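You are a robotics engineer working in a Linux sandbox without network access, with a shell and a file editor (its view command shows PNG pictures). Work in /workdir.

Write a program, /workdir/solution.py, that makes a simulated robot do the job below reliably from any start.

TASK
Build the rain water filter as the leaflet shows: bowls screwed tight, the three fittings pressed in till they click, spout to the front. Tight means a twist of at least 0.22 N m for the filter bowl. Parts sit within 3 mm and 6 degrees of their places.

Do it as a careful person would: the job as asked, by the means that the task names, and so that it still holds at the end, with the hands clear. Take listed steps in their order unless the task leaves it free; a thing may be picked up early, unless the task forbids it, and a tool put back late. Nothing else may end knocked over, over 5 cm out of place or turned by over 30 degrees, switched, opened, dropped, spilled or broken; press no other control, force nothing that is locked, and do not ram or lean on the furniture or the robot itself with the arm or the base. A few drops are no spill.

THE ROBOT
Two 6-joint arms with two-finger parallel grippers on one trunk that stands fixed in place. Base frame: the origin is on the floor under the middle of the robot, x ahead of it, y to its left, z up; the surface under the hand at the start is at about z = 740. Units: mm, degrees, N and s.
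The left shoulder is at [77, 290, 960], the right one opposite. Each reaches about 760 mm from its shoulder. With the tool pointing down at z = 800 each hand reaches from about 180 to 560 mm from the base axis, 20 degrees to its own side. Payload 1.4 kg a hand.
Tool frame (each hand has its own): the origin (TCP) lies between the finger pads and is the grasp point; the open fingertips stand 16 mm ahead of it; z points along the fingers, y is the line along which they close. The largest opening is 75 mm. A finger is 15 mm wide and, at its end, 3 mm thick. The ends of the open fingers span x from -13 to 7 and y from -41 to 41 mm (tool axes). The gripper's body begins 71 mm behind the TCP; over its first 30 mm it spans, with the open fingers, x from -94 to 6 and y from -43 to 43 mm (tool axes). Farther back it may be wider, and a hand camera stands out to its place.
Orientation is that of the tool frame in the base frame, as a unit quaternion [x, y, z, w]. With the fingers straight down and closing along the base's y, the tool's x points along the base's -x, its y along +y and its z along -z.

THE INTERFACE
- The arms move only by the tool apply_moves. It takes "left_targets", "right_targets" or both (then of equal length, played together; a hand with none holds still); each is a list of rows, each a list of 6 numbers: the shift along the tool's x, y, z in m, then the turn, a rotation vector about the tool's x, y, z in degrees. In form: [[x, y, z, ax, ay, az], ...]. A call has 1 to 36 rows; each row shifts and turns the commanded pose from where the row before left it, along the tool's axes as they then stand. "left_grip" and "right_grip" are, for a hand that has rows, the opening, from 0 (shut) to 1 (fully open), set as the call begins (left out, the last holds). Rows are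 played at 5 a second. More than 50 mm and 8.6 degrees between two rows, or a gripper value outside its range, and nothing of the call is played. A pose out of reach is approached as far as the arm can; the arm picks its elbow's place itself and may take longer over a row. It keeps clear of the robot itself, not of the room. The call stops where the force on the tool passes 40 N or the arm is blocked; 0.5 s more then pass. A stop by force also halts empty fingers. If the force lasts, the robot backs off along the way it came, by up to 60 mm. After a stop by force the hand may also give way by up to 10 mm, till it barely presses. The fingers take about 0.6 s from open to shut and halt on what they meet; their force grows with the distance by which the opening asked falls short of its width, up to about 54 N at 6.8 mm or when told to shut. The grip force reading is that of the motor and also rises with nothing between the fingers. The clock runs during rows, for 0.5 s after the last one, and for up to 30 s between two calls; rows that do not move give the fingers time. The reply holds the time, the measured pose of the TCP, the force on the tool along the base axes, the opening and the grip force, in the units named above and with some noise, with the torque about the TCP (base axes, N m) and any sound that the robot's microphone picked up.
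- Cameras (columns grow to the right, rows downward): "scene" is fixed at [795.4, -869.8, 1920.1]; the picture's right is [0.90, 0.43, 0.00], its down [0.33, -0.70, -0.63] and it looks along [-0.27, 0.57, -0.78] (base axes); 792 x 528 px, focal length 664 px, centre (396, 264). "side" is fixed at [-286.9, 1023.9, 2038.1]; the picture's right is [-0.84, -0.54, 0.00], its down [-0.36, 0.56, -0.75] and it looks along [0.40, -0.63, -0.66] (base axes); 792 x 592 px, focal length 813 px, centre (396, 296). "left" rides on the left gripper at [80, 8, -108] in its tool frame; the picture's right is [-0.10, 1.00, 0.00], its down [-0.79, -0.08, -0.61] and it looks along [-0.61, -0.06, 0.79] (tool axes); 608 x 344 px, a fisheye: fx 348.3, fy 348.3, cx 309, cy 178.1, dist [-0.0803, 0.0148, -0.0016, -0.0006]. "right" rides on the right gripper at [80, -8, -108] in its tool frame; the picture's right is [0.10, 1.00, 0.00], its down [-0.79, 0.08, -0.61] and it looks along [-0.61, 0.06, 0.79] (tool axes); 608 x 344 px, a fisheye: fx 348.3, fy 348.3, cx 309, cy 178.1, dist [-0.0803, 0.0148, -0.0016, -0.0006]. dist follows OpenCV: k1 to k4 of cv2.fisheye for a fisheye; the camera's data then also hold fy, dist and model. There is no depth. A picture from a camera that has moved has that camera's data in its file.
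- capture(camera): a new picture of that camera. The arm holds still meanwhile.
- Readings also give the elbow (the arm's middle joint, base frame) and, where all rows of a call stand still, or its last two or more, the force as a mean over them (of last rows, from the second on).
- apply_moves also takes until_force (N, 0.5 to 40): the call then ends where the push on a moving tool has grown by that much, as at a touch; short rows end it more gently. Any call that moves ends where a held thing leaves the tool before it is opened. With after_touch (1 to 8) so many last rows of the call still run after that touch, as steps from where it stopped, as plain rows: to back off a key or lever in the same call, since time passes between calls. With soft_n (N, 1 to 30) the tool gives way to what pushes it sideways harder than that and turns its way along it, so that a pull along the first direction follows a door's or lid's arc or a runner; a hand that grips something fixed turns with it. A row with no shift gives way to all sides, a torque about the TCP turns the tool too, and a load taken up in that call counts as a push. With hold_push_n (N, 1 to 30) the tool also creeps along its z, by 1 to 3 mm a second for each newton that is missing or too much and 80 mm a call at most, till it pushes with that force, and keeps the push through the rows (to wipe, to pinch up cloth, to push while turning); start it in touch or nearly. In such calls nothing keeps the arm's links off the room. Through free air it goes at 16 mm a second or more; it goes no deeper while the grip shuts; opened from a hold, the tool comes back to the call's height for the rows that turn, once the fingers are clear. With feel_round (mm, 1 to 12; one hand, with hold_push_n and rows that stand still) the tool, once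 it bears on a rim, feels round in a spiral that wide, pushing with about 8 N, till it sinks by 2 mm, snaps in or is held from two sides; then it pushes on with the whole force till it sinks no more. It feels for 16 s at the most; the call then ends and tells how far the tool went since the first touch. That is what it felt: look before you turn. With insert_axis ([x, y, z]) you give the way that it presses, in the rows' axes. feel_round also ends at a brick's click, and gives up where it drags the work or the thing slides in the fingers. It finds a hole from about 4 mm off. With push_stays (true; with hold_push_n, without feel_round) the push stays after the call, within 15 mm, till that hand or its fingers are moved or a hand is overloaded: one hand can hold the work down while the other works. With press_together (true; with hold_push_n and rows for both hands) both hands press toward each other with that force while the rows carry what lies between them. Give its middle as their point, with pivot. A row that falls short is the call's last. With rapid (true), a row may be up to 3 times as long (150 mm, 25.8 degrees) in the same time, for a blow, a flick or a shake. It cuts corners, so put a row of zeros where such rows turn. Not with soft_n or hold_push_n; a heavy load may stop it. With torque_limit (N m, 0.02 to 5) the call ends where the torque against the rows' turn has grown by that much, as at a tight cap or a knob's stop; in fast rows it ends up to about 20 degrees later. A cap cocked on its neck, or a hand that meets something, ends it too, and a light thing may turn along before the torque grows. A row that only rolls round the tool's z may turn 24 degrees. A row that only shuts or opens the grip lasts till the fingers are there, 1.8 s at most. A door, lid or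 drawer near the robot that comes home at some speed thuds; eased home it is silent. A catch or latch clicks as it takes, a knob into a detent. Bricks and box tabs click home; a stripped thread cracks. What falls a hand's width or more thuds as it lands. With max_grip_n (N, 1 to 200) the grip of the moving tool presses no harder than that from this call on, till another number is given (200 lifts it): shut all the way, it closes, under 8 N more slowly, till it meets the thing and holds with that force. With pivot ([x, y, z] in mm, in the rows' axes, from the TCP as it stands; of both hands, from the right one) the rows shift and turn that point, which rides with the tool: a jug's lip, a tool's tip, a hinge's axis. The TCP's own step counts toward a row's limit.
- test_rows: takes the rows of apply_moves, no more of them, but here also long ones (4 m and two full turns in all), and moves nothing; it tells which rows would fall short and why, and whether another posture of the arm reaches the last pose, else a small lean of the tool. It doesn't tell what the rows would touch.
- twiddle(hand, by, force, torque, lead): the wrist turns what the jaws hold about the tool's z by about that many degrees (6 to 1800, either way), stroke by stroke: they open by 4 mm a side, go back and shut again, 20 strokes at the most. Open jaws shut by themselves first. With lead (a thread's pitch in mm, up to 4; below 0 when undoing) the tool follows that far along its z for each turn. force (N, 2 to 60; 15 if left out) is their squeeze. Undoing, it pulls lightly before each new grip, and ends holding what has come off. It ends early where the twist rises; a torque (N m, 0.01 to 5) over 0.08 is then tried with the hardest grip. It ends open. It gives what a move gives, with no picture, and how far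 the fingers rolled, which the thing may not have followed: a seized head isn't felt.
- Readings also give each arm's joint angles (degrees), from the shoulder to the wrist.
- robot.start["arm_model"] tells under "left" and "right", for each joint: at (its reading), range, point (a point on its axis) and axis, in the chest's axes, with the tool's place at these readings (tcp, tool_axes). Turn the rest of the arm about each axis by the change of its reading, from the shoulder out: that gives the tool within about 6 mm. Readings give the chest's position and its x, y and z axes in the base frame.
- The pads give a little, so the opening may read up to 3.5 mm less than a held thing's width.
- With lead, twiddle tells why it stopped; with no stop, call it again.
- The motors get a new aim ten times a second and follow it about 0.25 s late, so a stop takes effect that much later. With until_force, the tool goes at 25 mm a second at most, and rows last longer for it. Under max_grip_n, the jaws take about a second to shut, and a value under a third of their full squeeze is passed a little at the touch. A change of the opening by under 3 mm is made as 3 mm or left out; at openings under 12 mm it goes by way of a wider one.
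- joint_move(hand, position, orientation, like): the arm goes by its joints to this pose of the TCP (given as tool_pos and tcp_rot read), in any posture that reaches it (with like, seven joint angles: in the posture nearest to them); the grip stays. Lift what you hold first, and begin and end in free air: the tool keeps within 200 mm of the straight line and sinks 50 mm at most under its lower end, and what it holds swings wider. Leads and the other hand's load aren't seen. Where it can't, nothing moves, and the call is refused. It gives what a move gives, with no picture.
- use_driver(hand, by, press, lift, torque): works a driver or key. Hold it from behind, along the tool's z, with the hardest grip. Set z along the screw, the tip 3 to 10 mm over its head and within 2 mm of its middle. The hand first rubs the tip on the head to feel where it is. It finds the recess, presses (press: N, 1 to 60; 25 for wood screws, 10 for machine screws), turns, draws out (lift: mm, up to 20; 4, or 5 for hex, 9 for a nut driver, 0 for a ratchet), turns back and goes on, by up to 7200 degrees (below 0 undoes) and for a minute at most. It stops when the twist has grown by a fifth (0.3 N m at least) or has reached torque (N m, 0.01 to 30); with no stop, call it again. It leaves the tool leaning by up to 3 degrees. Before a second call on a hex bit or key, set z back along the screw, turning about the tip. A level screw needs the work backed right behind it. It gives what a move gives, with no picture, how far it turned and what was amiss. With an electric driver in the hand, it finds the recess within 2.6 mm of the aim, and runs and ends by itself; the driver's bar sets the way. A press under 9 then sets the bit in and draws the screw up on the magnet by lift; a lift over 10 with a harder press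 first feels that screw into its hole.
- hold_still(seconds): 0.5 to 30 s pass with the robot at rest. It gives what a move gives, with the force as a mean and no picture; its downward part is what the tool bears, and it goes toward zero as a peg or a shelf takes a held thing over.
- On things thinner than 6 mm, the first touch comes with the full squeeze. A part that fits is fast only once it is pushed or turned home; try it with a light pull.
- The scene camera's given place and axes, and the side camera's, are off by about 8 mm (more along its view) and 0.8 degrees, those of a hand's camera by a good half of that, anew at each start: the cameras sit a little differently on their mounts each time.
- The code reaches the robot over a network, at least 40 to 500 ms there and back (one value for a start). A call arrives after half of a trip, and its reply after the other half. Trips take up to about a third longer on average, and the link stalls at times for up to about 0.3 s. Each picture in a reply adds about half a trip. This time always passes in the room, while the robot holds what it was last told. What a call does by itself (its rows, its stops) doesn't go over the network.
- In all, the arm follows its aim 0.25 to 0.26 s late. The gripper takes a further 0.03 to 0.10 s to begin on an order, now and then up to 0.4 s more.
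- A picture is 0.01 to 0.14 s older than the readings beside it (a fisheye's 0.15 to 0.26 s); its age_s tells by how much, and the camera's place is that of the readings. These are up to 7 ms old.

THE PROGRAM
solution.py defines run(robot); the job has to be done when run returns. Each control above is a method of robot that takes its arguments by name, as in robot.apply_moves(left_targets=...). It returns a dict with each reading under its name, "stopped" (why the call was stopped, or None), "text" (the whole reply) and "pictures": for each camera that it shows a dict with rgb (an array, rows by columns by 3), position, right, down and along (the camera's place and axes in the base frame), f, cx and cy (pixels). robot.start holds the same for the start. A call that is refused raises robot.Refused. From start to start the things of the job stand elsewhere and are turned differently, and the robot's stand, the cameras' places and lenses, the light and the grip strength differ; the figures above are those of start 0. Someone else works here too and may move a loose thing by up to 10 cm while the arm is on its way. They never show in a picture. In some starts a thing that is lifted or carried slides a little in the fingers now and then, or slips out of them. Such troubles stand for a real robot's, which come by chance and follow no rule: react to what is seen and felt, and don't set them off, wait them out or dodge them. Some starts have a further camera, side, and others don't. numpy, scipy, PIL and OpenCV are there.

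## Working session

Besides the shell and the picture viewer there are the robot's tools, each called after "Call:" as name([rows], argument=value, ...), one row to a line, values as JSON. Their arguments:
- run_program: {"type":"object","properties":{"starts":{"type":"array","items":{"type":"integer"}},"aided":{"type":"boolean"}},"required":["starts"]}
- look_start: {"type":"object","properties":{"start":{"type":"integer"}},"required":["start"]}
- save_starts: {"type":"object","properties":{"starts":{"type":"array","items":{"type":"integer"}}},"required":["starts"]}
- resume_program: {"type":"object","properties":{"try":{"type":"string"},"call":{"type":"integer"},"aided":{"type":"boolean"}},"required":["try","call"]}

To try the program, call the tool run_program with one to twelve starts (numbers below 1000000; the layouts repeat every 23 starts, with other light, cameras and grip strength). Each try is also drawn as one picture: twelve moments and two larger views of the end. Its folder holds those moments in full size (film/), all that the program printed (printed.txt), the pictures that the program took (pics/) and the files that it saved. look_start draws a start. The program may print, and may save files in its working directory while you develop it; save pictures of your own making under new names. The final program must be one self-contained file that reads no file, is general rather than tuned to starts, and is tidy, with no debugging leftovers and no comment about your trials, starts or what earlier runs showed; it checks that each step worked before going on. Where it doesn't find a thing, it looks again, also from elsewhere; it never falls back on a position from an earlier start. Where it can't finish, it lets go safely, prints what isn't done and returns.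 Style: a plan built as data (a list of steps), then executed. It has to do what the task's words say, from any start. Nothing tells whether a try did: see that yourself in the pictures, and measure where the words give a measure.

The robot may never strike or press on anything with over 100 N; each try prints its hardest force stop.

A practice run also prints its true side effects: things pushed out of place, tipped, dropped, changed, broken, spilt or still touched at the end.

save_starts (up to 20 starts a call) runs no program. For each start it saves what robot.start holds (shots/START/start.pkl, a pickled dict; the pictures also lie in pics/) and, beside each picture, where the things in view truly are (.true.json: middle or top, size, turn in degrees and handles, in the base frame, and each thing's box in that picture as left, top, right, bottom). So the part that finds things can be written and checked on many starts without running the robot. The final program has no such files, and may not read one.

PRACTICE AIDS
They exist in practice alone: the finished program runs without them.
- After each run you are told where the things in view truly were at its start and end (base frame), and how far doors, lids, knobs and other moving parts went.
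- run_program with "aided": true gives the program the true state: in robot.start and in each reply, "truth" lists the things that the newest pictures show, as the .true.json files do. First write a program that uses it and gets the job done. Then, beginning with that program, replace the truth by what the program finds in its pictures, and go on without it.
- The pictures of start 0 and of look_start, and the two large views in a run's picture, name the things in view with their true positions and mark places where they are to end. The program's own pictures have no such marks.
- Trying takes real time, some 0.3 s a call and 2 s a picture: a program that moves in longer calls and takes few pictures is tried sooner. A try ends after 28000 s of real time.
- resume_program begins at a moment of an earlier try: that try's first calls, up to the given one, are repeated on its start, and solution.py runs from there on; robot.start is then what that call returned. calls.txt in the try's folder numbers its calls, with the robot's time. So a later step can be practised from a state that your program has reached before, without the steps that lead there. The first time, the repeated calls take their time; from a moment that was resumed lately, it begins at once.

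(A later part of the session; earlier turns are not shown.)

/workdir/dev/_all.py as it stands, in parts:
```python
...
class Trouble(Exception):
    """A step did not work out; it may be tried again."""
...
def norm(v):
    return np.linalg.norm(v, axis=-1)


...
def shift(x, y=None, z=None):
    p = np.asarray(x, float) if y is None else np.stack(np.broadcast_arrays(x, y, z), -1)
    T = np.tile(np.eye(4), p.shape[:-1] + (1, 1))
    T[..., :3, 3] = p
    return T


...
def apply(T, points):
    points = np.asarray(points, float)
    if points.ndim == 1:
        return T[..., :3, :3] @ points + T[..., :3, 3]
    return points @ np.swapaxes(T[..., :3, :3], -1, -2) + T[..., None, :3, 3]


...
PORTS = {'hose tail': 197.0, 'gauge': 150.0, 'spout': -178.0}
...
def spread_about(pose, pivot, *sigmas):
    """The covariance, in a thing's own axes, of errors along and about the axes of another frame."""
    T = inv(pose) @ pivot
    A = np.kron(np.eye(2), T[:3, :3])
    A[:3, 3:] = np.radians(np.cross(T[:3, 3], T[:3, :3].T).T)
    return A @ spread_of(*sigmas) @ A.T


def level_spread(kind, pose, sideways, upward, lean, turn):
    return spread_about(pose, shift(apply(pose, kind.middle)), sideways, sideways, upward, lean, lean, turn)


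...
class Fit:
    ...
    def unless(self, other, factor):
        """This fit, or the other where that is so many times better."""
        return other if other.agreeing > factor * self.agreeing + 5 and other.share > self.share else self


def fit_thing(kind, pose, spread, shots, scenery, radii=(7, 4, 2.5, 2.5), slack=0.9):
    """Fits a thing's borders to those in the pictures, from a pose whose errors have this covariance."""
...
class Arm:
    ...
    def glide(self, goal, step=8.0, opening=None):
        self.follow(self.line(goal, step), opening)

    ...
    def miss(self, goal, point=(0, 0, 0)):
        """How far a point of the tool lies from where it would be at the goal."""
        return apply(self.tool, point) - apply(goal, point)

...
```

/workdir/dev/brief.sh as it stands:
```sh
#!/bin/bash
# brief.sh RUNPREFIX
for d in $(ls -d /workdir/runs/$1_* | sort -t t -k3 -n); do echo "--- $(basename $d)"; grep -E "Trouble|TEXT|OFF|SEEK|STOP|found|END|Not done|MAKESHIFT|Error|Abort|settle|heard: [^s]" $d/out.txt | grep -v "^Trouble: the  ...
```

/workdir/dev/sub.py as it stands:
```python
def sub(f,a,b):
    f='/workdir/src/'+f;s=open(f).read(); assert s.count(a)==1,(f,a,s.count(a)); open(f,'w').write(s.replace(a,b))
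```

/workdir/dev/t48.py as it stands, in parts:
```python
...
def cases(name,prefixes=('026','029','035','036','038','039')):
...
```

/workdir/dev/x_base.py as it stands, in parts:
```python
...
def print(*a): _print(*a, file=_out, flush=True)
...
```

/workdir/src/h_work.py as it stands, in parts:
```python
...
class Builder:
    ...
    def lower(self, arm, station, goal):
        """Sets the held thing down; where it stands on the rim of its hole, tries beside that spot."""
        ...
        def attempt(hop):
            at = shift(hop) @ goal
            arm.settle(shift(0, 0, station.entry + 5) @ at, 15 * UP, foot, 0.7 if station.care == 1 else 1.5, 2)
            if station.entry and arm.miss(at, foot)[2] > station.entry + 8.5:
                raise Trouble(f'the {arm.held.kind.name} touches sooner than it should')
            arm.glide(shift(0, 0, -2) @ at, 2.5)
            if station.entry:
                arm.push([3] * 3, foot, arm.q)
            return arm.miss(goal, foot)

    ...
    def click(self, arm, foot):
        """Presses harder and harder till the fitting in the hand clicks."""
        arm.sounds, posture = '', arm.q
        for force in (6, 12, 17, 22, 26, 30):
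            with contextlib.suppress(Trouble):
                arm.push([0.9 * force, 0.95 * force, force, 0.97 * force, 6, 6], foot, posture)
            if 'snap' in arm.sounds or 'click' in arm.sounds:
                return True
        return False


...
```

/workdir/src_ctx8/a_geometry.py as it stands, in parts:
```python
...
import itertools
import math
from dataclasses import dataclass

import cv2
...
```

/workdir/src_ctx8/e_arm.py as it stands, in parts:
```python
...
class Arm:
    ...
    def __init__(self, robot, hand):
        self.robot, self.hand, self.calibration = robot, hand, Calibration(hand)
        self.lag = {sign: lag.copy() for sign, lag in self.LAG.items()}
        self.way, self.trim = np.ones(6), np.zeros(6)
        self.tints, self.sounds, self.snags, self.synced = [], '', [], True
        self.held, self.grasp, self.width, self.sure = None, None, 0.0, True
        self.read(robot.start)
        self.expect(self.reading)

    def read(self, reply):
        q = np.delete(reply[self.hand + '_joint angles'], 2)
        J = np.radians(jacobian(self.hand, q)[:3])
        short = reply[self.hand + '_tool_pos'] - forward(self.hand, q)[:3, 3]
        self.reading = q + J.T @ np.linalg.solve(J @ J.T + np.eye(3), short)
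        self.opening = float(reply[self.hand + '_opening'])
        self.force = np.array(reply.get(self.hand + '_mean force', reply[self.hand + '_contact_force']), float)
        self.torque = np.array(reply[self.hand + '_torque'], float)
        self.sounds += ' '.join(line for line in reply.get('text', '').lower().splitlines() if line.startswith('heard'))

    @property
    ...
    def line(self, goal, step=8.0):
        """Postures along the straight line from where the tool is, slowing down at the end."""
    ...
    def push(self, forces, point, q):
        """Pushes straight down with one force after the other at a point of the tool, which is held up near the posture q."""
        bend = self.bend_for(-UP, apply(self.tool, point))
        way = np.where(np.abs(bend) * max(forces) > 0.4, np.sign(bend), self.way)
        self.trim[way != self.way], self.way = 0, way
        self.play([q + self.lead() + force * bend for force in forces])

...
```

```bash
cd /workdir; cut -c1-190 runs/041_start67/out.txt | head -60
```

```text
 802 2074 == place spout -178.0 cpu1
 802 2074  take spout r q[5,43,98,54,106,-39] tilt22 roll-1 o43
 808 2098   aim at[380,-335,775] tilt1 yaw135 | true-est[1.7,2.1,1.2] tilt0 yaw136 150/204
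 813 2110   gripped 19.8 miss [0.0,0.5,-0.9] 
 814 2110   PEEK gripped [([382.0, -333.0, 776.0], 0, 137.0)] tool [366.6,-348.1,787.8] tilt22 F [-1.0,-1.3,3.6]
 816 2113   PEEK lifted [([383.0, -332.0, 817.0], 1, 136.0)] tool [367.5,-347.1,829.2] tilt21 F [-0.5,-0.9,-4.2]
 818 2116   PEEK way [([399.0, -325.0, 818.0], 5, 124.0)] tool [380.1,-336.1,828.3] tilt18 F [-6.8,-0.2,0.2]
 820 2119   PEEK way [([418.0, -313.0, 818.0], 10, 107.0)] tool [396.1,-319.5,826.8] tilt13 F [-8.1,0.1,0.9]
 822 2122   PEEK way [([442.0, -305.0, 822.0], 14, 90.0)] tool [418.4,-305.4,829.1] tilt8 F [-9.3,0.4,0.4]
 824 2125   PEEK way [([465.0, -296.0, 827.0], 17, 73.0)] tool [442.6,-290.5,833.2] tilt5 F [-10.4,1.0,-0.1]
 826 2128   PEEK way [([509.0, -287.0, 845.0], 17, 45.0)] tool [491.7,-271.9,851.1] tilt7 F [-11.7,1.2,-0.7]
 828 2132   PEEK way [([540.0, -283.0, 860.0], 15, 24.0)] tool [530.0,-264.9,868.1] tilt12 F [-13.0,1.8,-1.4]
 830 2134   PEEK way [([564.0, -285.0, 875.0], 12, 8.0)] tool [559.0,-264.3,884.8] tilt17 F [-13.2,2.6,-1.7]
 832 2137   PEEK way [([588.0, -289.0, 891.0], 8, -8.0)] tool [588.2,-269.5,903.2] tilt22 F [-14.5,3.1,-2.3]
 834 2140   PEEK way [([594.0, -290.0, 864.0], 4, -14.0)] tool [596.9,-271.5,877.3] tilt22 F [-14.2,2.4,-1.6]
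 836 2143   PEEK way [([586.0, -288.0, 835.0], 1, -14.0)] tool [589.3,-270.3,848.1] tilt22 F [-9.5,2.6,-0.1]
 837 2143   inhand [0.0] [0.0,0.0,0.0] 17/64 6/60 o19.8 at[584,-289,835] tilt0 yaw-15 | true-est[1.7,0.5,-0.0] tilt1 yaw-14 bias None
 837 2143   lower r q[-8,64,51,62,69,98] tilt22 roll0 o43 to [590.0,-268.0,776.9]
 850 2168   PEEK way [([586.0, -288.0, 812.0], 1, -14.0)] tool [590.2,-269.9,825.6] tilt22 F [0.5,-1.0,2.8]
 852 2170   PEEK way [([586.0, -288.0, 810.0], 1, -14.0)] tool [589.8,-269.7,822.9] tilt22 F [0.4,-2.0,5.5]
 854 2173   PEEK way [([586.0, -288.0, 810.0], 1, -14.0)] tool [589.7,-269.8,822.5] tilt22 F [2.1,-1.8,6.3]
 855 2175    push 3 [-1.1,-179.6,35.7] F [-3.3,0.1,3.7]
 855 2175    down [-1.1,-1.6,-1.2] F [-3.3,0.1,3.7]
 862 2191   confirm at[584,-288,801] tilt3 yaw-16 | true-est[-0.1,-1.5,-0.3] tilt3 yaw-16 133/191
 862 2191 == press spout -178.0 cpu6
 862 2191   astray -74.0 at[584,-288,801] tilt3 yaw-16 | true-est[-0.1,-1.5,-0.3] tilt3 yaw-16 133/191
 865 2202   aim at[584,-287,802] tilt0 yaw-15 | true-est[-0.1,-1.6,-1.2] tilt3 yaw-16 133/191
 866 2204 heard: snap
 870 2213   gripped 19.8 miss [-0.3,0.2,-0.5] r q[-1,63,47,61,62,-73] tilt30 roll0 o33
 871 2213   PEEK gripped [([584.0, -288.0, 800.0], 0, -16.0)] tool [588.1,-272.1,810.5] tilt29 F [-8.5,-0.6,2.8]
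 872 2218   astray -74.0 at[584,-288,801] tilt3 yaw-16 | true-est[-0.1,-0.5,-1.3] tilt0 yaw-16 133/191
 873 2218   astray -9.0 at[570,-272,801] tilt1 yaw-81 | true-est[-0.9,0.6,-0.7] tilt0 yaw-81 33/88
 874 2220   astray -9.0 at[570,-272,801] tilt1 yaw-81 | true-est[-0.9,0.6,-0.7] tilt0 yaw-81 33/88
 875 2220   astray -0.4 at[570,-269,801] tilt1 yaw-89 | true-est[-0.6,0.5,-1.0] tilt0 yaw-90 40/92
 876 2224    push 6 [0.8,-178.3,35.2] F [-1.6,-1.4,9.9]
 877 2226    push 12 [0.9,-178.6,35.1] F [-3.1,-1.8,10.4]
 878 2228    push 17 [1.1,-178.9,34.9] F [-3.0,-1.3,10.3]
 879 2231    push 22 [1.1,-178.6,35.0] F [-7.8,-0.9,8.8]
 880 2234    push 26 [1.1,-178.3,35.1] F [1.9,-0.4,9.1]
 881 2237 STOP stopped in row 7 (right hand): the arm was blocked; the commanded pose is now the measured one
 882 2238 TEXT stops so far: 1
 886 2246  SEEK spout at[570,-269,801] tilt1 yaw-89 | true-est[-0.6,0.5,-1.0] tilt0 yaw-90 40/92
 892 2261   found at[569,-268,801] tilt1 yaw-90 | true-est[0.1,0.5,-1.0] tilt0 yaw-90 122/158
Trouble: the spout has not clicked home.
 892 2261  recover
 894 2270 == place spout -178.0 cpu12
 894 2270 == press spout -178.0 cpu12
 894 2270   astray 0.0 at[569,-268,801] tilt1 yaw-90 | true-est[0.1,0.5,-1.0] tilt0 yaw-90 122/158
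 896 2273   aim at[570,-268,801] tilt0 yaw-90 | true-est[-1.4,0.2,-1.4] tilt0 yaw-90 122/158
 899 2280   gripped 19.5 miss [-0.9,-0.2,-2.4] r q[3,54,64,40,86,-10] tilt22 roll0 o33
 900 2280   PEEK gripped [([569.0, -268.0, 800.0], 0, -90.0)] tool [586.9,-269.1,812.2] tilt22 F [-4.8,-1.3,2.4]
 901 2282   astray 0.0 at[569,-268,801] tilt1 yaw-90 | true-est[0.1,0.5,-1.0] tilt0 yaw-90 122/158
 902 2282   astray -0.8 at[569,-268,801] tilt2 yaw-89 | true-est[-0.5,0.3,-1.0] tilt0 yaw-90 55/110
 903 2285    push 6 [-1.2,-178.2,32.4] F [0.2,-0.6,8.2]
 904 2287    push 12 [-1.1,-178.2,32.3] F [-3.4,-0.3,9.3]
 905 2290    push 17 [-1.0,-178.2,32.3] F [2.8,-0.5,10.2]
 906 2293    push 22 [-1.2,-178.9,32.2] F [-7.0,0.0,9.0]
 907 2296    push 26 [-1.2,-178.9,31.9] F [-7.2,-1.0,8.1]
 908 2298 STOP stopped in row 7 (right hand): the arm was blocked; the commanded pose is now the measured one
 909 2299 TEXT stops so far: 2
```

```bash
cd /workdir; cat runs/0[23]*/out.txt | grep -o "heard:.*" | sort | uniq -c; python3 - <<'E'
exec(open('/workdir/dev/sub.py').read())
sub('e_arm.py',"""        self.tints, self.sounds, self.snags, self.synced = [], '', [], True
""","""        self.tints, self.clicks, self.snags, self.synced = [], 0, [], True
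""")
sub('e_arm.py',"""        self.sounds += ' '.join(line for line in reply.get('text', '').lower().splitlines() if line.startswith('heard'))
""","""        self.clicks += bool(re.search('^heard.*(snap|click)', reply.get('text', '').lower(), re.MULTILINE))
""")
sub('a_geometry.py',"import math\n","import math\nimport re\n")
sub('h_work.py',"""        \"\"\"Presses harder and harder till the fitting in the hand clicks.\"\"\"
        arm.sounds, posture = '', arm.q
        for force in (6, 12, 17, 22, 26, 30):
            with contextlib.suppress(Trouble):
                arm.push([0.9 * force, 0.95 * force, force, 0.97 * force, 6, 6], foot, posture)
            if 'snap' in arm.sounds or 'click' in arm.sounds:
                return True
        return False
""","""        \"\"\"Presses harder and harder till the fitting in the hand clicks; one that has clicked early only bears the push.\"\"\"
        clicks, posture = arm.clicks, arm.q
        early = sum(a.clicks for a in self.cell.arms.values()) > sum(t.fast for t in self.cell.things if t.kind.name in PORTS)
        for force in (6, 12, 17, 22, 26) + (30,) * (not early):
            with contextlib.suppress(Trouble):
                arm.push([0.9 * force, 0.95 * force, force, 0.97 * force, 6, 6], foot, posture)
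            if arm.clicks > clicks:
                return True
        return early
""")
E
```

```text
      1 heard: pop
    116 heard: snap
      1 heard: thud
      1 heard: thud, thud, thud
```

```bash
cd /workdir; grep -B8 -A4 "heard: pop" runs/0[23]*/out.txt | cut -c1-200
```

```text
runs/036_start50/out.txt-1129 2535    push 12 [-1.6,151.4,31.2] F [-2.8,1.9,9.5]
runs/036_start50/out.txt-1130 2537 heard: snap
runs/036_start50/out.txt-1130 2537    push 17 [-1.6,151.6,30.6] F [-5.8,3.4,9.2]
runs/036_start50/out.txt-1134 2544 == place spout -178.0 cpu194
runs/036_start50/out.txt-1134 2544 == press spout -178.0 cpu194
runs/036_start50/out.txt-1134 2544   astray -80.2 at[536,-338,800] tilt1 yaw-9 | true-est[-0.3,-0.9,-0.4] tilt0 yaw-11 34/77
runs/036_start50/out.txt-1138 2558   aim at[537,-338,800] tilt0 yaw-9 | true-est[-0.6,-1.1,-0.2] tilt0 yaw-11 34/77
runs/036_start50/out.txt-1143 2567   gripped 19.6 miss [-0.1,0.9,-0.8] r q[-12,60,58,68,47,-90] tilt45 roll0 o33
runs/036_start50/out.txt:1144 2571 heard: pop
runs/036_start50/out.txt-1144 2571   astray -80.2 at[536,-338,800] tilt1 yaw-9 | true-est[-0.3,-0.9,-0.4] tilt0 yaw-11 34/77
runs/036_start50/out.txt-1145 2571   astray -4.8 at[520,-318,802] tilt0 yaw-85 | true-est[-1.3,-1.7,0.8] tilt1 yaw-85 39/121
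runs/036_start50/out.txt-1146 2573   astray -4.8 at[520,-318,802] tilt0 yaw-85 | true-est[-1.3,-1.7,0.8] tilt1 yaw-85 39/121
runs/036_start50/out.txt-1151 2580  SEEK spout at[520,-318,801] tilt0 yaw-90 | true-est[-0.8,0.0,3.1] tilt0 yaw-89 14/78
```

```bash
cd /workdir; python3 - <<'E'
exec(open('/workdir/dev/sub.py').read())
sub('e_arm.py',"""        self.clicks += bool(re.search('^heard.*(snap|click)', reply.get('text', '').lower(), re.MULTILINE))
""","""        heard = ' '.join(line for line in reply.get('text', '').lower().splitlines() if line.startswith('heard'))
        self.clicks += ('snap' in heard or 'click' in heard) - ('pop' in heard)
""")
sub('a_geometry.py',"import re\n","")
E
grep -n sounds src/*.py dev/x_log.py; ./mk.sh dev/x_log.py; grep -B3 -A22 "touches sooner" runs/039_start57/out.txt | cut -c1-180; grep -B12 -A6 "Trouble: the spout has not" runs/039_start61/out.txt | cut -c1-180
```

```text
 679 1591   inhand [-1.4] [-0.2,0.1,-0.6] 44/67 48/69 o34.6 at[583,64,825] tilt2 | true-est[1.0,-0.6,-0.6] tilt2 bias [-0.6,-0.4,0.2]
 679 1591   lower l q[19,62,52,38,65,-34] tilt37 roll0 o58 to [590.0,60.0,776.9]
 693 1615    settle [[-1.2,-0.3,-2.9],[0.4,0.9,1.2],[-0.9,0.6,-4.0],[-1.7,0.4,-3.9],[0.7,0.2,3.8]] F [0.4,1.3,2.4]
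Trouble: the gauge touches sooner than it should.
 693 1615  recover
 697 1628   inhand [-1.1] [0.2,0.0,-0.1] 38/67 42/65 o34.6 at[377,327,792] tilt60 | true-est[3.1,-3.2,-0.1] tilt61 bias None
 697 1628   lower l q[16,40,114,36,113,-73] tilt25 roll0 o58 to [375.0,347.8,744.0]
 703 1638    down [1.5,0.1,-0.2] F [0.8,0.9,3.8]
 708 1646   confirm at[374,331,754] tilt62 | true-est[3.8,-3.8,-0.7] tilt62 32/53
 709 1648 == place gauge 150.0 cpu66
 709 1648  take gauge l q[12,34,119,31,105,-82] tilt16 roll0 o58
 713 1659   aim at[375,330,754] tilt62 | true-est[3.5,-3.2,-0.5] tilt62 80/112
 717 1666   gripped 34.6 miss [0.4,-0.9,-0.4] 
 720 1676   inhand [-1.5] [0.4,-0.2,-0.1] 46/89 48/88 o34.6 at[587,59,828] tilt1 | true-est[1.9,-2.0,-1.4] tilt2 bias [-0.2,-0.4,0.3]
 720 1676   lower l q[18,57,65,24,61,-32] tilt44 roll0 o58 to [590.0,60.0,776.9]
 727 1689    push 3 [-1.7,151.6,38.1] F [0.6,0.1,4.7]
 727 1689    down [-1.5,2.0,0.8] F [0.6,0.1,4.7]
 732 1697   confirm at[590,60,796] tilt0 | true-est[0.2,-0.0,-1.0] tilt0 28/73
 732 1697 == press gauge 150.0 cpu68
 734 1701   aim at[590,60,796] tilt0 | true-est[0.0,-0.0,-1.0] tilt0 28/73
 738 1708   gripped 34.6 miss [-0.4,-0.5,0.1] l q[16,65,49,41,52,-49] tilt45 roll0 o58
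 739 1710    push 6 [-0.8,150.8,33.6] F [8.1,0.0,9.8]
 740 1712 heard: snap
 740 1712    push 12 [-1.3,150.8,32.5] F [-10.0,2.8,8.6]
 744 1720 == place spout -178.0 cpu68
 744 1720  take spout r q[-10,49,95,61,78,20] tilt28 roll5 o43
 739 1821   astray 1.6 at[521,-221,803] tilt2 yaw-91 | true-est[-1.5,-47.5,-0.5] tilt5 yaw-91 93/136
 740 1821   astray -1.6 at[520,-220,802] tilt2 yaw-88 | true-est[-1.0,-49.8,-0.2] tilt3 yaw-89 49/80
 741 1823   astray -1.6 at[520,-220,802] tilt2 yaw-88 | true-est[-1.0,-49.8,-0.2] tilt3 yaw-89 49/80
 742 1823   astray -0.0 at[520,-221,802] tilt1 yaw-89 | true-est[-1.2,-48.3,0.0] tilt4 yaw-90 53/82
 743 1826    push 6 [-0.7,-180.2,38.0] F [-1.1,-0.4,9.2]
 744 1828    push 12 [-1.1,-180.1,38.0] F [5.9,-3.3,9.7]
 745 1831    push 17 [-0.4,-180.2,37.9] F [-8.5,0.2,9.4]
 746 1833    push 22 [-0.7,-180.2,37.9] F [0.6,-1.5,9.2]
 747 1836    push 26 [-1.1,-180.2,38.0] F [8.1,-4.8,10.1]
 748 1839    push 30 [-0.5,-180.2,37.9] F [-4.9,-0.7,10.2]
 752 1847  SEEK spout at[520,-221,802] tilt1 yaw-89 | true-est[-1.2,-48.3,0.0] tilt4 yaw-90 53/82
 758 1864   found at[519,-219,801] tilt3 yaw-88 | true-est[0.3,-50.0,-0.5] tilt3 yaw-88 111/146
Trouble: the spout has not clicked home.
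 758 1864  recover
 760 1873 == place spout -178.0 cpu81
 760 1873 == press spout -178.0 cpu81
 760 1873   astray -1.9 at[519,-219,801] tilt3 yaw-88 | true-est[0.3,-50.0,-0.5] tilt3 yaw-88 111/146
 763 1877   aim at[520,-218,803] tilt0 yaw-88 | true-est[-1.1,-50.5,-1.8] tilt3 yaw-88 111/146
 770 1892   gripped 19.7 miss [0.7,-0.4,0.5] r q[4,54,63,52,86,-18] tilt15 roll0 o33
```

```bash
cd /workdir; python3 - <<'E'
exec(open('/workdir/dev/sub.py').read())
sub('h_work.py',"""                raise Trouble(f'the {arm.held.kind.name} touches sooner than it should')
""","""                arm.glide(shift(0, 0, station.entry + 2) @ at, 2.5)
                if arm.miss(at, foot)[2] > station.entry + 8:
                    raise Trouble(f'the {arm.held.kind.name} touches sooner than it should')
""")
E
./mk.sh dev/x_log.py
```

```text
(no output)
```

Call:
run_program(starts=[69,70,71,72,73,74,75,76], aided=true)

```text
start 69: the program ran to its end; ended at 1837 s after 788 calls; force stops 0; side effects: none; picture: runs/042_start69/film.png
truly, at the start (base frame, mm): rubber seal middle [299.0, 64.0, 759.0], turned -92.0 degrees; pleated cartridge middle [530.0, 156.0, 781.0], turned 78.0 degrees; rubber seal middle [296.0, -26.0, 759.0], turned -92.0 degrees; carbon cartridge middle [361.0, 315.0, 781.0], turned 136.0 degrees; rubber seal middle [294.0, -116.0, 759.0], turned -92.0 degrees; resin cartridge middle [436.0, 246.0, 781.0], turned 62.0 degrees; filter bowl middle [601.0, -443.0, 789.0], turned -98.0 degrees; filter bowl middle [482.0, -536.0, 789.0], turned -75.0 degrees; filter bowl middle [404.0, -423.0, 768.0], turned 73.0 degrees; hose tail middle [416.0, -16.0, 750.0], turned -96.0 degrees; pressure gauge middle [592.0, -252.0, 760.0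], turned 150.0 degrees; outlet spout middle [302.0, -389.0, 775.0], turned -9.0 degrees; seal rest middle [296.0, -26.0, 748.0], turned -92.0 degrees; fittings holder middle [282.0, -307.0, 751.0], turned -69.0 degrees
truly, at the end (base frame, mm): rubber seal middle [489.0, -55.0, 775.0], turned -170.0 degrees; pleated cartridge middle [490.0, -55.0, 813.0], turned 58.0 degrees; rubber seal middle [490.0, -150.0, 775.0], turned -164.0 degrees; carbon cartridge middle [490.0, -151.0, 813.0], turned 144.0 degrees; rubber seal middle [490.0, -245.0, 775.0], turned -163.0 degrees; resin cartridge middle [490.0, -244.0, 813.0], turned -19.0 degrees; filter bowl middle [490.0, -150.0, 827.0], turned -112.0 degrees; filter bowl middle [490.0, -55.0, 827.0], turned -86.0 degrees; filter bowl middle [490.0, -245.0, 827.0], turned -109.0 degrees; hose tail middle [490.0, 57.0, 798.0], turned 146.0 degrees; pressure gauge middle [490.0, 10.0, 794.0], turned -157.0 degrees; outlet spout middle [469.0, -318.0, 800.0], turned -89.0 degrees; fittings holder middle [282.0, -307.0, 751.0], turned -69.0 degrees

start 70: the program ran to its end; ended at 1781 s after 782 calls; force stops 0; side effects: none; picture: runs/042_start70/film.png
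truly, at the start (base frame, mm): rubber seal middle [332.0, 123.0, 759.0], turned -80.0 degrees; pleated cartridge middle [598.0, 166.0, 781.0], turned -166.0 degrees; rubber seal middle [348.0, 35.0, 759.0], turned -80.0 degrees; carbon cartridge middle [502.0, 228.0, 781.0], turned 58.0 degrees; rubber seal middle [364.0, -54.0, 759.0], turned -80.0 degrees; resin cartridge middle [365.0, 237.0, 781.0], turned 167.0 degrees; filter bowl middle [677.0, -335.0, 768.0], turned -106.0 degrees; filter bowl middle [484.0, -554.0, 768.0], turned -132.0 degrees; filter bowl middle [569.0, -439.0, 768.0], turned 176.0 degrees; hose tail middle [305.0, -297.0, 750.0], turned -23.0 degrees; pressure gauge middle [465.0, -49.0, 760.0], turned 119.0 degrees; outlet spout middle [387.0, -412.0, 775.0], turned -25.0 degrees; seal rest middle [348.0, 35.0, 748.0], turned -80.0 degrees; fittings holder middle [390.0, -327.0, 751.0], turned -85.0 degrees
truly, at the end (base frame, mm): rubber seal middle [540.0, -55.0, 775.0], turned -112.0 degrees; pleated cartridge middle [540.0, -55.0, 813.0], turned 173.0 degrees; rubber seal middle [540.0, -149.0, 775.0], turned 177.0 degrees; carbon cartridge middle [540.0, -151.0, 813.0], turned 63.0 degrees; rubber seal middle [540.0, -245.0, 775.0], turned 177.0 degrees; resin cartridge middle [540.0, -244.0, 813.0], turned 117.0 degrees; filter bowl middle [540.0, -245.0, 827.0], turned -141.0 degrees; filter bowl middle [540.0, -55.0, 827.0], turned 172.0 degrees; filter bowl middle [540.0, -150.0, 827.0], turned -101.0 degrees; hose tail middle [540.0, 57.0, 798.0], turned 52.0 degrees; pressure gauge middle [540.0, 10.0, 794.0], turned 68.0 degrees; outlet spout middle [519.0, -318.0, 800.0], turned -89.0 degrees; fittings holder middle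 [390.0, -327.0, 751.0], turned -85.0 degrees

start 71: the program ran to its end; ended at 597 s after 296 calls; force stops 0; side effects: none; picture: runs/042_start71/film.png
truly, at the start (base frame, mm): rubber seal middle [288.0, 83.0, 759.0], turned -69.0 degrees; pleated cartridge middle [257.0, 271.0, 781.0], turned -137.0 degrees; rubber seal middle [320.0, -1.0, 759.0], turned -69.0 degrees; carbon cartridge middle [362.0, 410.0, 781.0], turned 48.0 degrees; rubber seal middle [353.0, -85.0, 759.0], turned -69.0 degrees; resin cartridge middle [554.0, 236.0, 781.0], turned 150.0 degrees; filter bowl middle [527.0, -386.0, 789.0], turned -117.0 degrees; filter bowl middle [481.0, -516.0, 789.0], turned -51.0 degrees; filter bowl middle [365.0, -418.0, 789.0], turned -78.0 degrees; hose tail middle [567.0, -117.0, 750.0], turned -56.0 degrees; pressure gauge middle [605.0, -211.0, 760.0], turned 176.0 degrees; outlet spout middle [262.0, -349.0, 748.0], turned 57.0 degrees; seal rest middle [320.0, -1.0, 748.0], turned -69.0 degrees; fittings holder middle [320.0, -260.0, 751.0], turned -90.0 degrees
truly, at the end (base frame, mm): rubber seal middle [490.0, -5.0, 775.0], turned -12.0 degrees; pleated cartridge middle [257.0, 271.0, 781.0], turned -137.0 degrees; rubber seal middle [490.0, -100.0, 775.0], turned -117.0 degrees; carbon cartridge middle [487.0, 226.0, 781.0], turned 82.0 degrees; rubber seal middle [490.0, -195.0, 775.0], turned -82.0 degrees; resin cartridge middle [490.0, -195.0, 813.0], turned 95.0 degrees; filter bowl middle [527.0, -386.0, 789.0], turned -117.0 degrees; filter bowl middle [481.0, -516.0, 789.0], turned -51.0 degrees; filter bowl middle [365.0, -418.0, 789.0], turned -78.0 degrees; hose tail middle [360.0,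 -566.0, 750.0], turned 120.0 degrees; pressure gauge middle [605.0, -211.0, 760.0], turned 176.0 degrees; outlet spout middle [262.0, -349.0, 748.0], turned 57.0 degrees; fittings holder middle [320.0, -260.0, 751.0], turned -90.0 degrees

start 72: the program ran to its end; ended at 1706 s after 705 calls; force stops 0; side effects: none; picture: runs/042_start72/film.png
truly, at the start (base frame, mm): rubber seal middle [307.0, 69.0, 759.0], turned -91.0 degrees; pleated cartridge middle [343.0, 227.0, 781.0], turned 33.0 degrees; rubber seal middle [306.0, -21.0, 759.0], turned -91.0 degrees; carbon cartridge middle [512.0, 236.0, 781.0], turned -149.0 degrees; rubber seal middle [304.0, -111.0, 759.0], turned -91.0 degrees; resin cartridge middle [615.0, 51.0, 781.0], turned -35.0 degrees; filter bowl middle [597.0, -422.0, 789.0], turned -84.0 degrees; filter bowl middle [567.0, -514.0, 768.0], turned -160.0 degrees; filter bowl middle [463.0, -410.0, 768.0], turned -70.0 degrees; hose tail middle [447.0, -43.0, 750.0], turned -55.0 degrees; pressure gauge middle [473.0, -201.0, 760.0], turned 135.0 degrees; outlet spout middle [330.0, -402.0, 748.0], turned -58.0 degrees; fittings holder middle [370.0, -310.0, 751.0], turned -90.0 degrees; seal rest middle [306.0, -21.0, 748.0], turned -91.0 degrees
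truly, at the end (base frame, mm): rubber seal middle [540.0, -55.0, 775.0], turned -176.0 degrees; pleated cartridge middle [540.0, -55.0, 813.0], turned -6.0 degrees; rubber seal middle [540.0, -245.0, 775.0], turned 17.0 degrees; carbon cartridge middle [540.0, -150.0, 813.0], turned -155.0 degrees; rubber seal middle [540.0, -150.0, 775.0], turned -177.0 degrees; resin cartridge middle [541.0, -245.0, 813.0], turned -58.0 degrees; filter bowl middle [540.0, -55.0, 827.0], turned -89.0 degrees; filter bowl middle [540.0, -245.0, 827.0], turned -105.0 degrees; filter bowl middle [540.0, -150.0, 827.0], turned 172.0 degrees; hose tail middle [540.0, 57.0, 798.0], turned -118.0 degrees; pressure gauge middle [540.0, 10.0, 794.0], turned 70.0 degrees; outlet spout middle [519.0, -319.0, 800.0], turned -88.0 degrees; fittings holder middle [370.0, -310.0, 751.0], turned -90.0 degrees

start 73: the program ran to its end; ended at 1814 s after 786 calls; force stops 0; side effects: none; picture: runs/042_start73/film.png
truly, at the start (base frame, mm): rubber seal middle [387.0, 92.0, 759.0], turned -97.0 degrees; pleated cartridge middle [673.0, 112.0, 781.0], turned -40.0 degrees; rubber seal middle [376.0, 2.0, 759.0], turned -97.0 degrees; carbon cartridge middle [607.0, 300.0, 781.0], turned 99.0 degrees; rubber seal middle [364.0, -87.0, 759.0], turned -97.0 degrees; resin cartridge middle [581.0, 203.0, 781.0], turned -2.0 degrees; filter bowl middle [605.0, -423.0, 789.0], turned -76.0 degrees; filter bowl middle [422.0, -547.0, 789.0], turned -91.0 degrees; filter bowl middle [487.0, -449.0, 768.0], turned -4.0 degrees; hose tail middle [312.0, -261.0, 750.0], turned -76.0 degrees; pressure gauge middle [293.0, -218.0, 760.0], turned -70.0 degrees; outlet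 spout middle [368.0, -398.0, 775.0], turned -28.0 degrees; fittings holder middle [376.0, -314.0, 751.0], turned -88.0 degrees; seal rest middle [376.0, 2.0, 748.0], turned -97.0 degrees
truly, at the end (base frame, mm): rubber seal middle [540.0, -150.0, 775.0], turned -126.0 degrees; pleated cartridge middle [539.0, -55.0, 813.0], turned -59.0 degrees; rubber seal middle [540.0, -55.0, 775.0], turned -90.0 degrees; carbon cartridge middle [539.0, -150.0, 813.0], turned 59.0 degrees; rubber seal middle [540.0, -245.0, 775.0], turned -104.0 degrees; resin cartridge middle [540.0, -245.0, 813.0], turned -55.0 degrees; filter bowl middle [540.0, -150.0, 827.0], turned -92.0 degrees; filter bowl middle [540.0, -55.0, 827.0], turned -112.0 degrees; filter bowl middle [540.0, -245.0, 827.0], turned 161.0 degrees; hose tail middle [540.0, 57.0, 798.0], turned -167.0 degrees; pressure gauge middle [540.0, 10.0, 794.0], turned -75.0 degrees; outlet spout middle [519.0, -318.0, 800.0], turned -91.0 degrees; fittings holder middle [377.0, -314.0, 751.0], turned -87.0 degrees

start 74: the program ran to its end; ended at 1684 s after 737 calls; force stops 0; side effects: none; picture: runs/042_start74/film.png
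truly, at the start (base frame, mm): rubber seal middle [307.0, 184.0, 759.0], turned -103.0 degrees; pleated cartridge middle [616.0, 183.0, 781.0], turned -6.0 degrees; rubber seal middle [288.0, 96.0, 759.0], turned -103.0 degrees; carbon cartridge middle [494.0, 346.0, 781.0], turned 59.0 degrees; rubber seal middle [268.0, 8.0, 759.0], turned -103.0 degrees; resin cartridge middle [393.0, 334.0, 781.0], turned 2.0 degrees; filter bowl middle [518.0, -267.0, 789.0], turned -96.0 degrees; filter bowl middle [473.0, -389.0, 768.0], turned -21.0 degrees; filter bowl middle [427.0, -270.0, 768.0], turned 76.0 degrees; hose tail middle [404.0, 148.0, 750.0], turned 154.0 degrees; pressure gauge middle [346.0, -380.0, 760.0], turned 142.0 degrees; outlet spout middle [245.0, -225.0, 748.0], turned 51.0 degrees; fittings holder middle [320.0, -160.0, 751.0], turned -90.0 degrees; seal rest middle [288.0, 96.0, 748.0], turned -103.0 degrees; leaflet middle [704.0, -86.0, 873.0], turned -94.0 degrees
truly, at the end (base frame, mm): rubber seal middle [490.0, 0.0, 775.0], turned 124.0 degrees; pleated cartridge middle [490.0, 95.0, 813.0], turned -17.0 degrees; rubber seal middle [490.0, 94.0, 775.0], turned 153.0 degrees; carbon cartridge middle [491.0, 0.0, 813.0], turned 4.0 degrees; rubber seal middle [490.0, -95.0, 775.0], turned 39.0 degrees; resin cartridge middle [490.0, -95.0, 813.0], turned 16.0 degrees; filter bowl middle [490.0, 95.0, 827.0], turned -103.0 degrees; filter bowl middle [490.0, -95.0, 827.0], turned 152.0 degrees; filter bowl middle [490.0, 0.0, 827.0], turned 169.0 degrees; hose tail middle [490.0, 207.0, 798.0], turned 89.0 degrees; pressure gauge middle [490.0, 160.0, 794.0], turned -1.0 degrees; outlet spout middle [469.0, -168.0, 800.0], turned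 -90.0 degrees; fittings holder middle [320.0, -160.0, 751.0], turned -90.0 degrees; seal rest middle [288.0, 96.0, 748.0], turned -103.0 degrees

start 75: the program ran to its end; ended at 1829 s after 731 calls; force stops 0; side effects: none; picture: runs/042_start75/film.png
truly, at the start (base frame, mm): rubber seal middle [354.0, 119.0, 759.0], turned -96.0 degrees; pleated cartridge middle [436.0, 133.0, 781.0], turned -56.0 degrees; rubber seal middle [346.0, 29.0, 759.0], turned -96.0 degrees; carbon cartridge middle [638.0, 327.0, 781.0], turned 20.0 degrees; rubber seal middle [337.0, -60.0, 759.0], turned -96.0 degrees; resin cartridge middle [519.0, 297.0, 781.0], turned 95.0 degrees; filter bowl middle [589.0, -384.0, 789.0], turned -106.0 degrees; filter bowl middle [539.0, -529.0, 789.0], turned -85.0 degrees; filter bowl middle [469.0, -364.0, 768.0], turned 158.0 degrees; hose tail middle [441.0, -10.0, 750.0], turned 83.0 degrees; pressure gauge middle [654.0, -303.0, 760.0], turned 154.0 degrees; outlet spout middle [343.0, -327.0, 775.0], turned -31.0 degrees; seal rest middle [346.0, 29.0, 748.0], turned -96.0 degrees; fittings holder middle [355.0, -243.0, 751.0], turned -91.0 degrees
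truly, at the end (base frame, mm): rubber seal middle [540.0, -5.0, 775.0], turned -110.0 degrees; pleated cartridge middle [540.0, -6.0, 813.0], turned -65.0 degrees; rubber seal middle [540.0, -100.0, 775.0], turned 62.0 degrees; carbon cartridge middle [540.0, -100.0, 813.0], turned -17.0 degrees; rubber seal middle [540.0, -195.0, 775.0], turned 45.0 degrees; resin cartridge middle [540.0, -194.0, 813.0], turned 72.0 degrees; filter bowl middle [540.0, -5.0, 827.0], turned -113.0 degrees; filter bowl middle [540.0, -100.0, 827.0], turned -96.0 degrees; filter bowl middle [540.0, -195.0, 827.0], turned -101.0 degrees; hose tail middle [540.0, 107.0, 798.0], turned 89.0 degrees; pressure gauge middle [540.0, 60.0, 794.0], turned -140.0 degrees; outlet spout middle [519.0, -268.0, 800.0], turned -89.0 degrees; fittings holder middle [356.0, -244.0, 751.0], turned -90.0 degrees

start 76: the program ran to its end; ended at 1735 s after 742 calls; force stops 0; side effects: none; picture: runs/042_start76/film.png
truly, at the start (base frame, mm): rubber seal middle [268.0, 176.0, 759.0], turned -83.0 degrees; pleated cartridge middle [455.0, 228.0, 781.0], turned -114.0 degrees; rubber seal middle [280.0, 87.0, 759.0], turned -83.0 degrees; carbon cartridge middle [585.0, 170.0, 781.0], turned 162.0 degrees; rubber seal middle [291.0, -2.0, 759.0], turned -83.0 degrees; resin cartridge middle [564.0, 9.0, 781.0], turned 42.0 degrees; filter bowl middle [530.0, -380.0, 789.0], turned -90.0 degrees; filter bowl middle [493.0, -494.0, 768.0], turned 143.0 degrees; filter bowl middle [446.0, -376.0, 768.0], turned 72.0 degrees; hose tail middle [588.0, -404.0, 750.0], turned -126.0 degrees; pressure gauge middle [371.0, -507.0, 760.0], turned -54.0 degrees; outlet spout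 middle [377.0, -307.0, 748.0], turned 82.0 degrees; fittings holder middle [320.0, -260.0, 751.0], turned -90.0 degrees; seal rest middle [280.0, 87.0, 748.0], turned -83.0 degrees
truly, at the end (base frame, mm): rubber seal middle [490.0, -100.0, 775.0], turned -123.0 degrees; pleated cartridge middle [490.0, -5.0, 813.0], turned -149.0 degrees; rubber seal middle [490.0, -5.0, 775.0], turned -9.0 degrees; carbon cartridge middle [490.0, -101.0, 813.0], turned 131.0 degrees; rubber seal middle [489.0, -195.0, 775.0], turned 19.0 degrees; resin cartridge middle [490.0, -196.0, 813.0], turned 20.0 degrees; filter bowl middle [490.0, -5.0, 827.0], turned -98.0 degrees; filter bowl middle [490.0, -195.0, 827.0], turned -101.0 degrees; filter bowl middle [490.0, -100.0, 827.0], turned 169.0 degrees; hose tail middle [490.0, 107.0, 798.0], turned -155.0 degrees; pressure gauge middle [490.0, 60.0, 794.0], turned -91.0 degrees; outlet spout middle [469.0, -268.0, 800.0], turned -89.0 degrees; fittings holder middle [320.0, -260.0, 751.0], turned -90.0 degrees
```

```bash
cd /workdir; dev/brief.sh 042 30 | grep -v " settle "
```

```text
--- 042_start69
 578 1363 STOP stopped in row 8 (right hand): the held thing left the tool
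 584 1374  SEEK bowl at[490,-245,836] tilt0 | true-est[0.4,-0.2,-0.2] tilt0 8/15
 590 1386   found at[490,-245,827] tilt0 | true-est[0.2,0.1,-0.1] tilt0 251/435
 788 1837 END pics 84 cpu96
--- 042_start70
 224  498  SEEK bowl at[540,-55,836] tilt0 | true-est[0.0,-0.0,-9.1] tilt0 29/167
 230  508   found at[540,-55,827] tilt0 | true-est[0.4,-0.2,-0.3] tilt0 246/419
 376  842  SEEK hose tail at[305,-297,749] tilt90 | true-est[0.4,0.4,1.3] tilt90 215/395
 382  864   found at[302,-298,750] tilt90 | true-est[2.8,0.6,-0.2] tilt90 114/146
 782 1781 END pics 97 cpu108
--- 042_start71
  61  160 STOP stopped in row 7 (right hand): the held thing left the tool
  67  169  SEEK hose tail at[562,-118,764] tilt0 | true-est[4.6,1.1,-13.9] tilt90 108/126
  73  183   found at[595,-99,751] tilt90 | true-est[-0.1,0.4,-1.0] tilt90 1/122
 250  514    OFF l aim [41.8,52.9,48.7,42.0,90.2,5.3] d [-0.4,-0.1,-5.3,3.1,-0.7,-0.1] F [-2.1,0.5,-4.9] 2
Trouble: something is in the way of the left arm.
Trouble: something is in the way of the left arm.
Trouble: something is in the way of the left arm.
Trouble: something is in the way of the left arm.
Not done: the carbon cartridge in its neck; the pleated cartridge in its neck; the bowl screwed on neck 1; the bowl screwed on neck 2; the bowl screwed on neck 3; the hos
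 296  597 END pics 51 cpu56
--- 042_start72
 331  795  SEEK bowl at[540,-150,836] tilt0 | true-est[0.0,0.0,-0.1] tilt0 19/136
 337  811   found at[541,-150,835] tilt0 | true-est[-0.7,-0.1,1.4] tilt0 279/422
 705 1706 END pics 83 cpu83
--- 042_start73
 500 1166  SEEK bowl at[540,-245,836] tilt0 | true-est[1.0,0.0,-9.1] tilt0 26/151
 506 1179   found at[541,-245,827] tilt0 | true-est[0.1,-0.1,0.3] tilt0 221/444
 616 1440    OFF r aim [7.0,53.2,57.4,63.4,78.9,-58.7] d [0.5,-1.8,1.0,-2.3,1.1,5.0] F [8.5,-2.2,0.2] 3
 786 1814 END pics 92 cpu103
--- 042_start74
 298  680    OFF l aim [27.1,53.6,61.3,54.4,89.1,-2.6] d [0.5,1.2,-0.2,-0.8,-1.1,-6.1] F [-7.8,2.9,1.2] 8
 339  765  SEEK bowl at[490,0,836] tilt0 | true-est[0.0,0.0,-0.1] tilt0 23/137
 346  788   found at[489,-1,835] tilt0 | true-est[0.6,0.6,0.7] tilt0 237/426
 467 1070  SEEK bowl at[490,-95,836] tilt0 | true-est[0.0,0.0,-0.1] tilt0 22/118
 474 1086   found at[490,-95,835] tilt0 | true-est[0.2,-0.3,1.0] tilt0 252/430
 737 1684 END pics 88 cpu105
--- 042_start75
 731 1829 END pics 81 cpu88
--- 042_start76
Trouble: something has moved near the bowl.
 336  778  SEEK hose tail at[594,-400,749] tilt90 | true-est[-6.2,-4.3,0.7] tilt90 8/55
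 343  797   found at[589,-407,751] tilt90 | true-est[-1.0,3.4,-0.8] tilt90 33/131
 377  872  SEEK bowl at[490,-100,836] tilt0 | true-est[0.0,0.0,-0.1] tilt0 17/143
 384  890   found at[490,-100,835] tilt0 | true-est[0.4,-0.2,1.0] tilt0 240/432
 742 1734 END pics 87 cpu92
```

```bash
cd /workdir; sed -n '/^ 2[0-9][0-9] /,$p' runs/042_start71/out.txt | cut -c1-190 | head -60; grep -B8 -A12 "STOP" runs/042_start69/out.txt | cut -c1-190
```

```text
 206  440    push 3 [-0.5,-105.0,33.2] F [-2.0,2.7,6.8]
 206  440    down [-0.5,0.0,0.4] F [-2.0,2.7,6.8]
 211  447   confirm at[490,-195,814] tilt0 | true-est[-0.1,0.0,-1.3] tilt0 65/100
 211  447 == place carbon cartridge -10.0 cpu52
 211  447  take carbon cartridge l q[-32,21,126,25,55,-73] tilt37 roll0 o58
 216  460   aim at[362,411,781] tilt0 | true-est[-0.4,-0.9,-0.3] tilt0 178/217
 225  473   gripped 35.0 miss [-0.1,0.1,0.2] 
 228  482   inhand [-2.5] [-0.8,-0.1,1.4] 91/119 66/115 o33.8 at[483,-101,854] tilt2 | true-est[-0.1,-0.0,-20.7] tilt4 bias [1.0,-0.2,1.0]
 228  482   lower l q[43,53,64,26,93,7] tilt37 roll0 o58 to [490.0,-100.0,772.8]
 244  507    push 3 [2.9,-12.2,52.5] F [5.4,-4.3,10.5]
 250  514    OFF l aim [41.8,52.9,48.7,42.0,90.2,5.3] d [-0.4,-0.1,-5.3,3.1,-0.7,-0.1] F [-2.1,0.5,-4.9] 2
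Trouble: something is in the way of the left arm.
 263  534  recover
 267  545   inhand [1.5] [1.7,-0.0,0.1] 97/120 73/112 o33.8 at[397,314,823] tilt2 | true-est[-0.3,-0.5,-20.5] tilt1 bias None
 267  545   lower l q[-11,20,127,17,59,-57] tilt35 roll0 o58 to [400.0,310.0,740.0]
Trouble: something is in the way of the left arm.
 273  553  recover
 277  562   inhand [1.4] [1.2,-0.1,0.4] 95/118 74/119 o33.8 at[458,234,818] tilt2 | true-est[-1.4,-0.8,-19.0] tilt2 bias [0.1,0.0,0.4]
 277  562   lower l q[10,23,125,-4,92,4] tilt36 roll0 o58 to [460.0,230.0,740.0]
Trouble: something is in the way of the left arm.
 284  572  recover
 288  578   inhand [0.9] [0.9,-0.0,0.5] 94/116 71/116 o33.8 at[454,231,814] tilt2 | true-est[-2.2,0.2,-17.8] tilt2 bias [0.1,0.2,0.3]
 288  578   lower l q[7,23,126,-5,81,-10] tilt38 roll0 o58 to [460.0,230.0,740.0]
Trouble: something is in the way of the left arm.
Not done: the carbon cartridge in its neck; the pleated cartridge in its neck; the bowl screwed on neck 1; the bowl screwed on neck 2; the bowl screwed on neck 3; the hose tail pressed in; t
 296  597 END pics 51 cpu56
 472 1105   inhand [-0.9] [-1.3,0.2,-0.7] 68/194 57/192 o55.2 at[488,-247,921] tilt2 | true-est[1.6,-0.6,-1.6] tilt1 bias None
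 472 1105   lower r q[-14,54,82,55,38,83] tilt52 roll0 o75 to [490.0,-245.0,786.8]
 486 1130    down [-0.3,0.3,1.1] F [1.6,-1.4,4.4]
 493 1145   confirm at[490,-245,836] tilt0 | true-est[0.4,-0.2,-0.2] tilt0 245/366
 493 1145 == screw bowl -105.0 cpu65
 496 1159   aim at[490,-245,836] tilt0 | true-est[-0.0,0.0,-0.2] tilt0 8/15
 503 1173   gripped 54.9 miss [-1.0,0.5,-0.3] r q[9,45,75,62,82,-78] tilt7 roll0 o75
 576 1359    swing -30 torque 0.41 [1.2,3.0,-0.1]
 578 1363 STOP stopped in row 8 (right hand): the held thing left the tool; the commanded pose is now the measured one
Trouble: the right arm was stopped: stopped in row 8 (right hand): the held thing left the tool; the commanded pose is now the measured one.
 578 1363  recover
 584 1374 == place bowl -105.0 cpu70
 584 1374  SEEK bowl at[490,-245,836] tilt0 | true-est[0.4,-0.2,-0.2] tilt0 8/15
 590 1386   found at[490,-245,827] tilt0 | true-est[0.2,0.1,-0.1] tilt0 251/435
 590 1386 == screw bowl -105.0 cpu75
 592 1400   aim at[490,-245,827] tilt0 | true-est[-0.0,0.0,-0.1] tilt0 251/435
 595 1407   gripped 55.2 miss [-0.8,0.3,-0.6] r q[1,44,78,61,60,-86] tilt30 roll0 o75
 596 1409    swing -30 torque 0.59 [5.7,10.8,-2.2]
 601 1418    swing -2 torque 0.65 [-0.9,-0.6,0.0]
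 602 1419    swing -3 torque 0.59 [-0.8,0.4,-0.2]
 603 1420    swing -4 torque 0.67 [-0.6,0.5,-0.2]
```

```bash
cd /workdir; export OMP_NUM_THREADS=1 OPENBLAS_NUM_THREADS=1; cat > dev/t49.py <<'E'
exec(open('/workdir/dev/t48.py').read())
out=[]
for name in sys.argv[1:]:
  for run,n,s,kind,pose,tool,scen,c,tilt in cases(name,('035','036','038','039','042')):
    def f(st,far,sunk,radii=(9,6,4,2.5,1.5)):
        return fit_thing(kind,st,spread_about(st,tool,far,.4,far,1,2,1)+level_spread(kind,st,0,sunk,0,0),[s],scen,radii,slack=.2)
    b=f(pose,1.3,0,(3,2,1.5)).unless(f(pose,1.8,4),1.15);A=[f(shift(0,0,z)@pose,2,3) for z in(-9,-18,-27,-36)]
    A=[a for a in A if norm(a.pose[:3,3]-b.pose[:3,3])>4];a=max(A,key=lambda a:a.share)
    e=lambda F:norm(c-apply(F.pose,kind.middle))
    out.append((a.share-b.share,'%s %d %s base %d/%d e%.1f | ax %d/%d e%.1f'%(run,n,name[:5],b.agreeing,b.expected,e(b),a.agreeing,a.expected,e(a))))
for d,t in sorted(out)[-9:]:print('%.2f'%d,t)
print(len(out))
E
(python3 dev/t49.py 'carbon cartridge' 'resin cartridge' 'pleated cartridge' > /tmp/o1 & python3 dev/t49.py bowl > /tmp/o2; wait); cat /tmp/o1 /tmp/o2
python3 - <<'E'
import glob,re
R=[]
for f in glob.glob('/workdir/runs/0[34]*/out.txt'):
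    k=g=None
    for l in open(f):
        if m:=re.search(r'take (.*?) [lr] q',l):k=m[1]
        if m:=re.search(r'gripped ([\d.]+)',l):g=float(m[1])
        if (m:=re.search(r'inhand .* o([\d.]+) .*true-est\[(.*?)\]',l)) and g:R.append((round(float(m[1])-g,1),k,m[2],f[14:25]));g=None
print(len(R));[print(r) for r in sorted(R) if abs(r[0])>0.35]
E
python3 dev/show.py 042_start71 carbon 70 228 267
```

```text
-0.05 036_start48 159 resin base 68/92 e2.8 | ax 55/79 e16.6
-0.04 038_start61 131 resin base 78/102 e1.6 | ax 64/88 e18.8
-0.03 039_start61 181 pleat base 65/102 e0.8 | ax 62/102 e4.6
-0.02 038_start55 149 resin base 60/110 e4.0 | ax 46/87 e15.6
-0.01 042_start73 129 resin base 29/106 e2.3 | ax 24/90 e27.1
-0.00 038_start55 204 pleat base 43/105 e0.5 | ax 44/108 e6.0
0.00 042_start69 196 pleat base 44/102 e1.8 | ax 46/106 e3.3
0.24 042_start71 228 carbo base 64/136 e20.8 | ax 87/119 e1.5
0.37 038_start60 135 resin base 56/122 e32.9 | ax 110/130 e1.0
99
-0.12 039_start59 331 bowl base 60/148 e1.6 | ax 46/164 e7.1
-0.11 035_start41 317 bowl base 69/168 e1.8 | ax 51/175 e5.3
-0.08 036_start51 333 bowl base 79/286 e2.1 | ax 55/280 e1.7
-0.07 036_start50 527 bowl base 62/143 e0.9 | ax 58/160 e5.6
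-0.06 036_start47 516 bowl base 73/195 e2.8 | ax 56/182 e3.6
-0.02 035_start21 496 bowl base 36/167 e2.4 | ax 31/163 e3.6
-0.02 035_start26 446 bowl base 16/140 e28.0 | ax 13/138 e29.7
0.04 038_start55 487 bowl base 81/203 e3.9 | ax 90/204 e7.7
0.13 036_start50 224 bowl base 66/204 e3.6 | ax 91/197 e4.4
109
442
(-3.5, 'bowl', '4.7,24.9,3.8', '035_start26')
(-1.6, 'resin cartridge', '-0.1,-0.8,-32.9', '038_start60')
(-1.2, 'carbon cartridge', '-0.1,-0.0,-20.7', '042_start71')
(-1.2, 'resin cartridge', '-0.5,3.1,-2.5', '038_start55')
(-0.7, 'bowl', '-0.6,0.6,1.0', '042_start73')
(-0.7, 'bowl', '-1.7,-0.5,-2.8', '035_start26')
(-0.7, 'bowl', '-2.4,-0.5,1.3', '038_start60')
(-0.6, 'bowl', '1.0,0.2,-1.9', '035_start31')
(-0.4, 'bowl', '-3.4,-1.5,2.4', '042_start70')
(-0.4, 'bowl', '1.6,-0.7,-0.3', '035_start34')
(-0.4, 'carbon cartridge', '0.2,1.0,-0.9', '038_start55')
(-0.4, 'gauge', '0.3,-3.2,-1.9', '038_start55')
(-0.4, 'seal', '2.0,0.0,-1.4', '035_start21')
(-0.4, 'spout', '-0.2,0.7,-1.0', '036_start47')
(0.4, 'gauge', '0.3,-0.7,-1.4', '039_start62')
```

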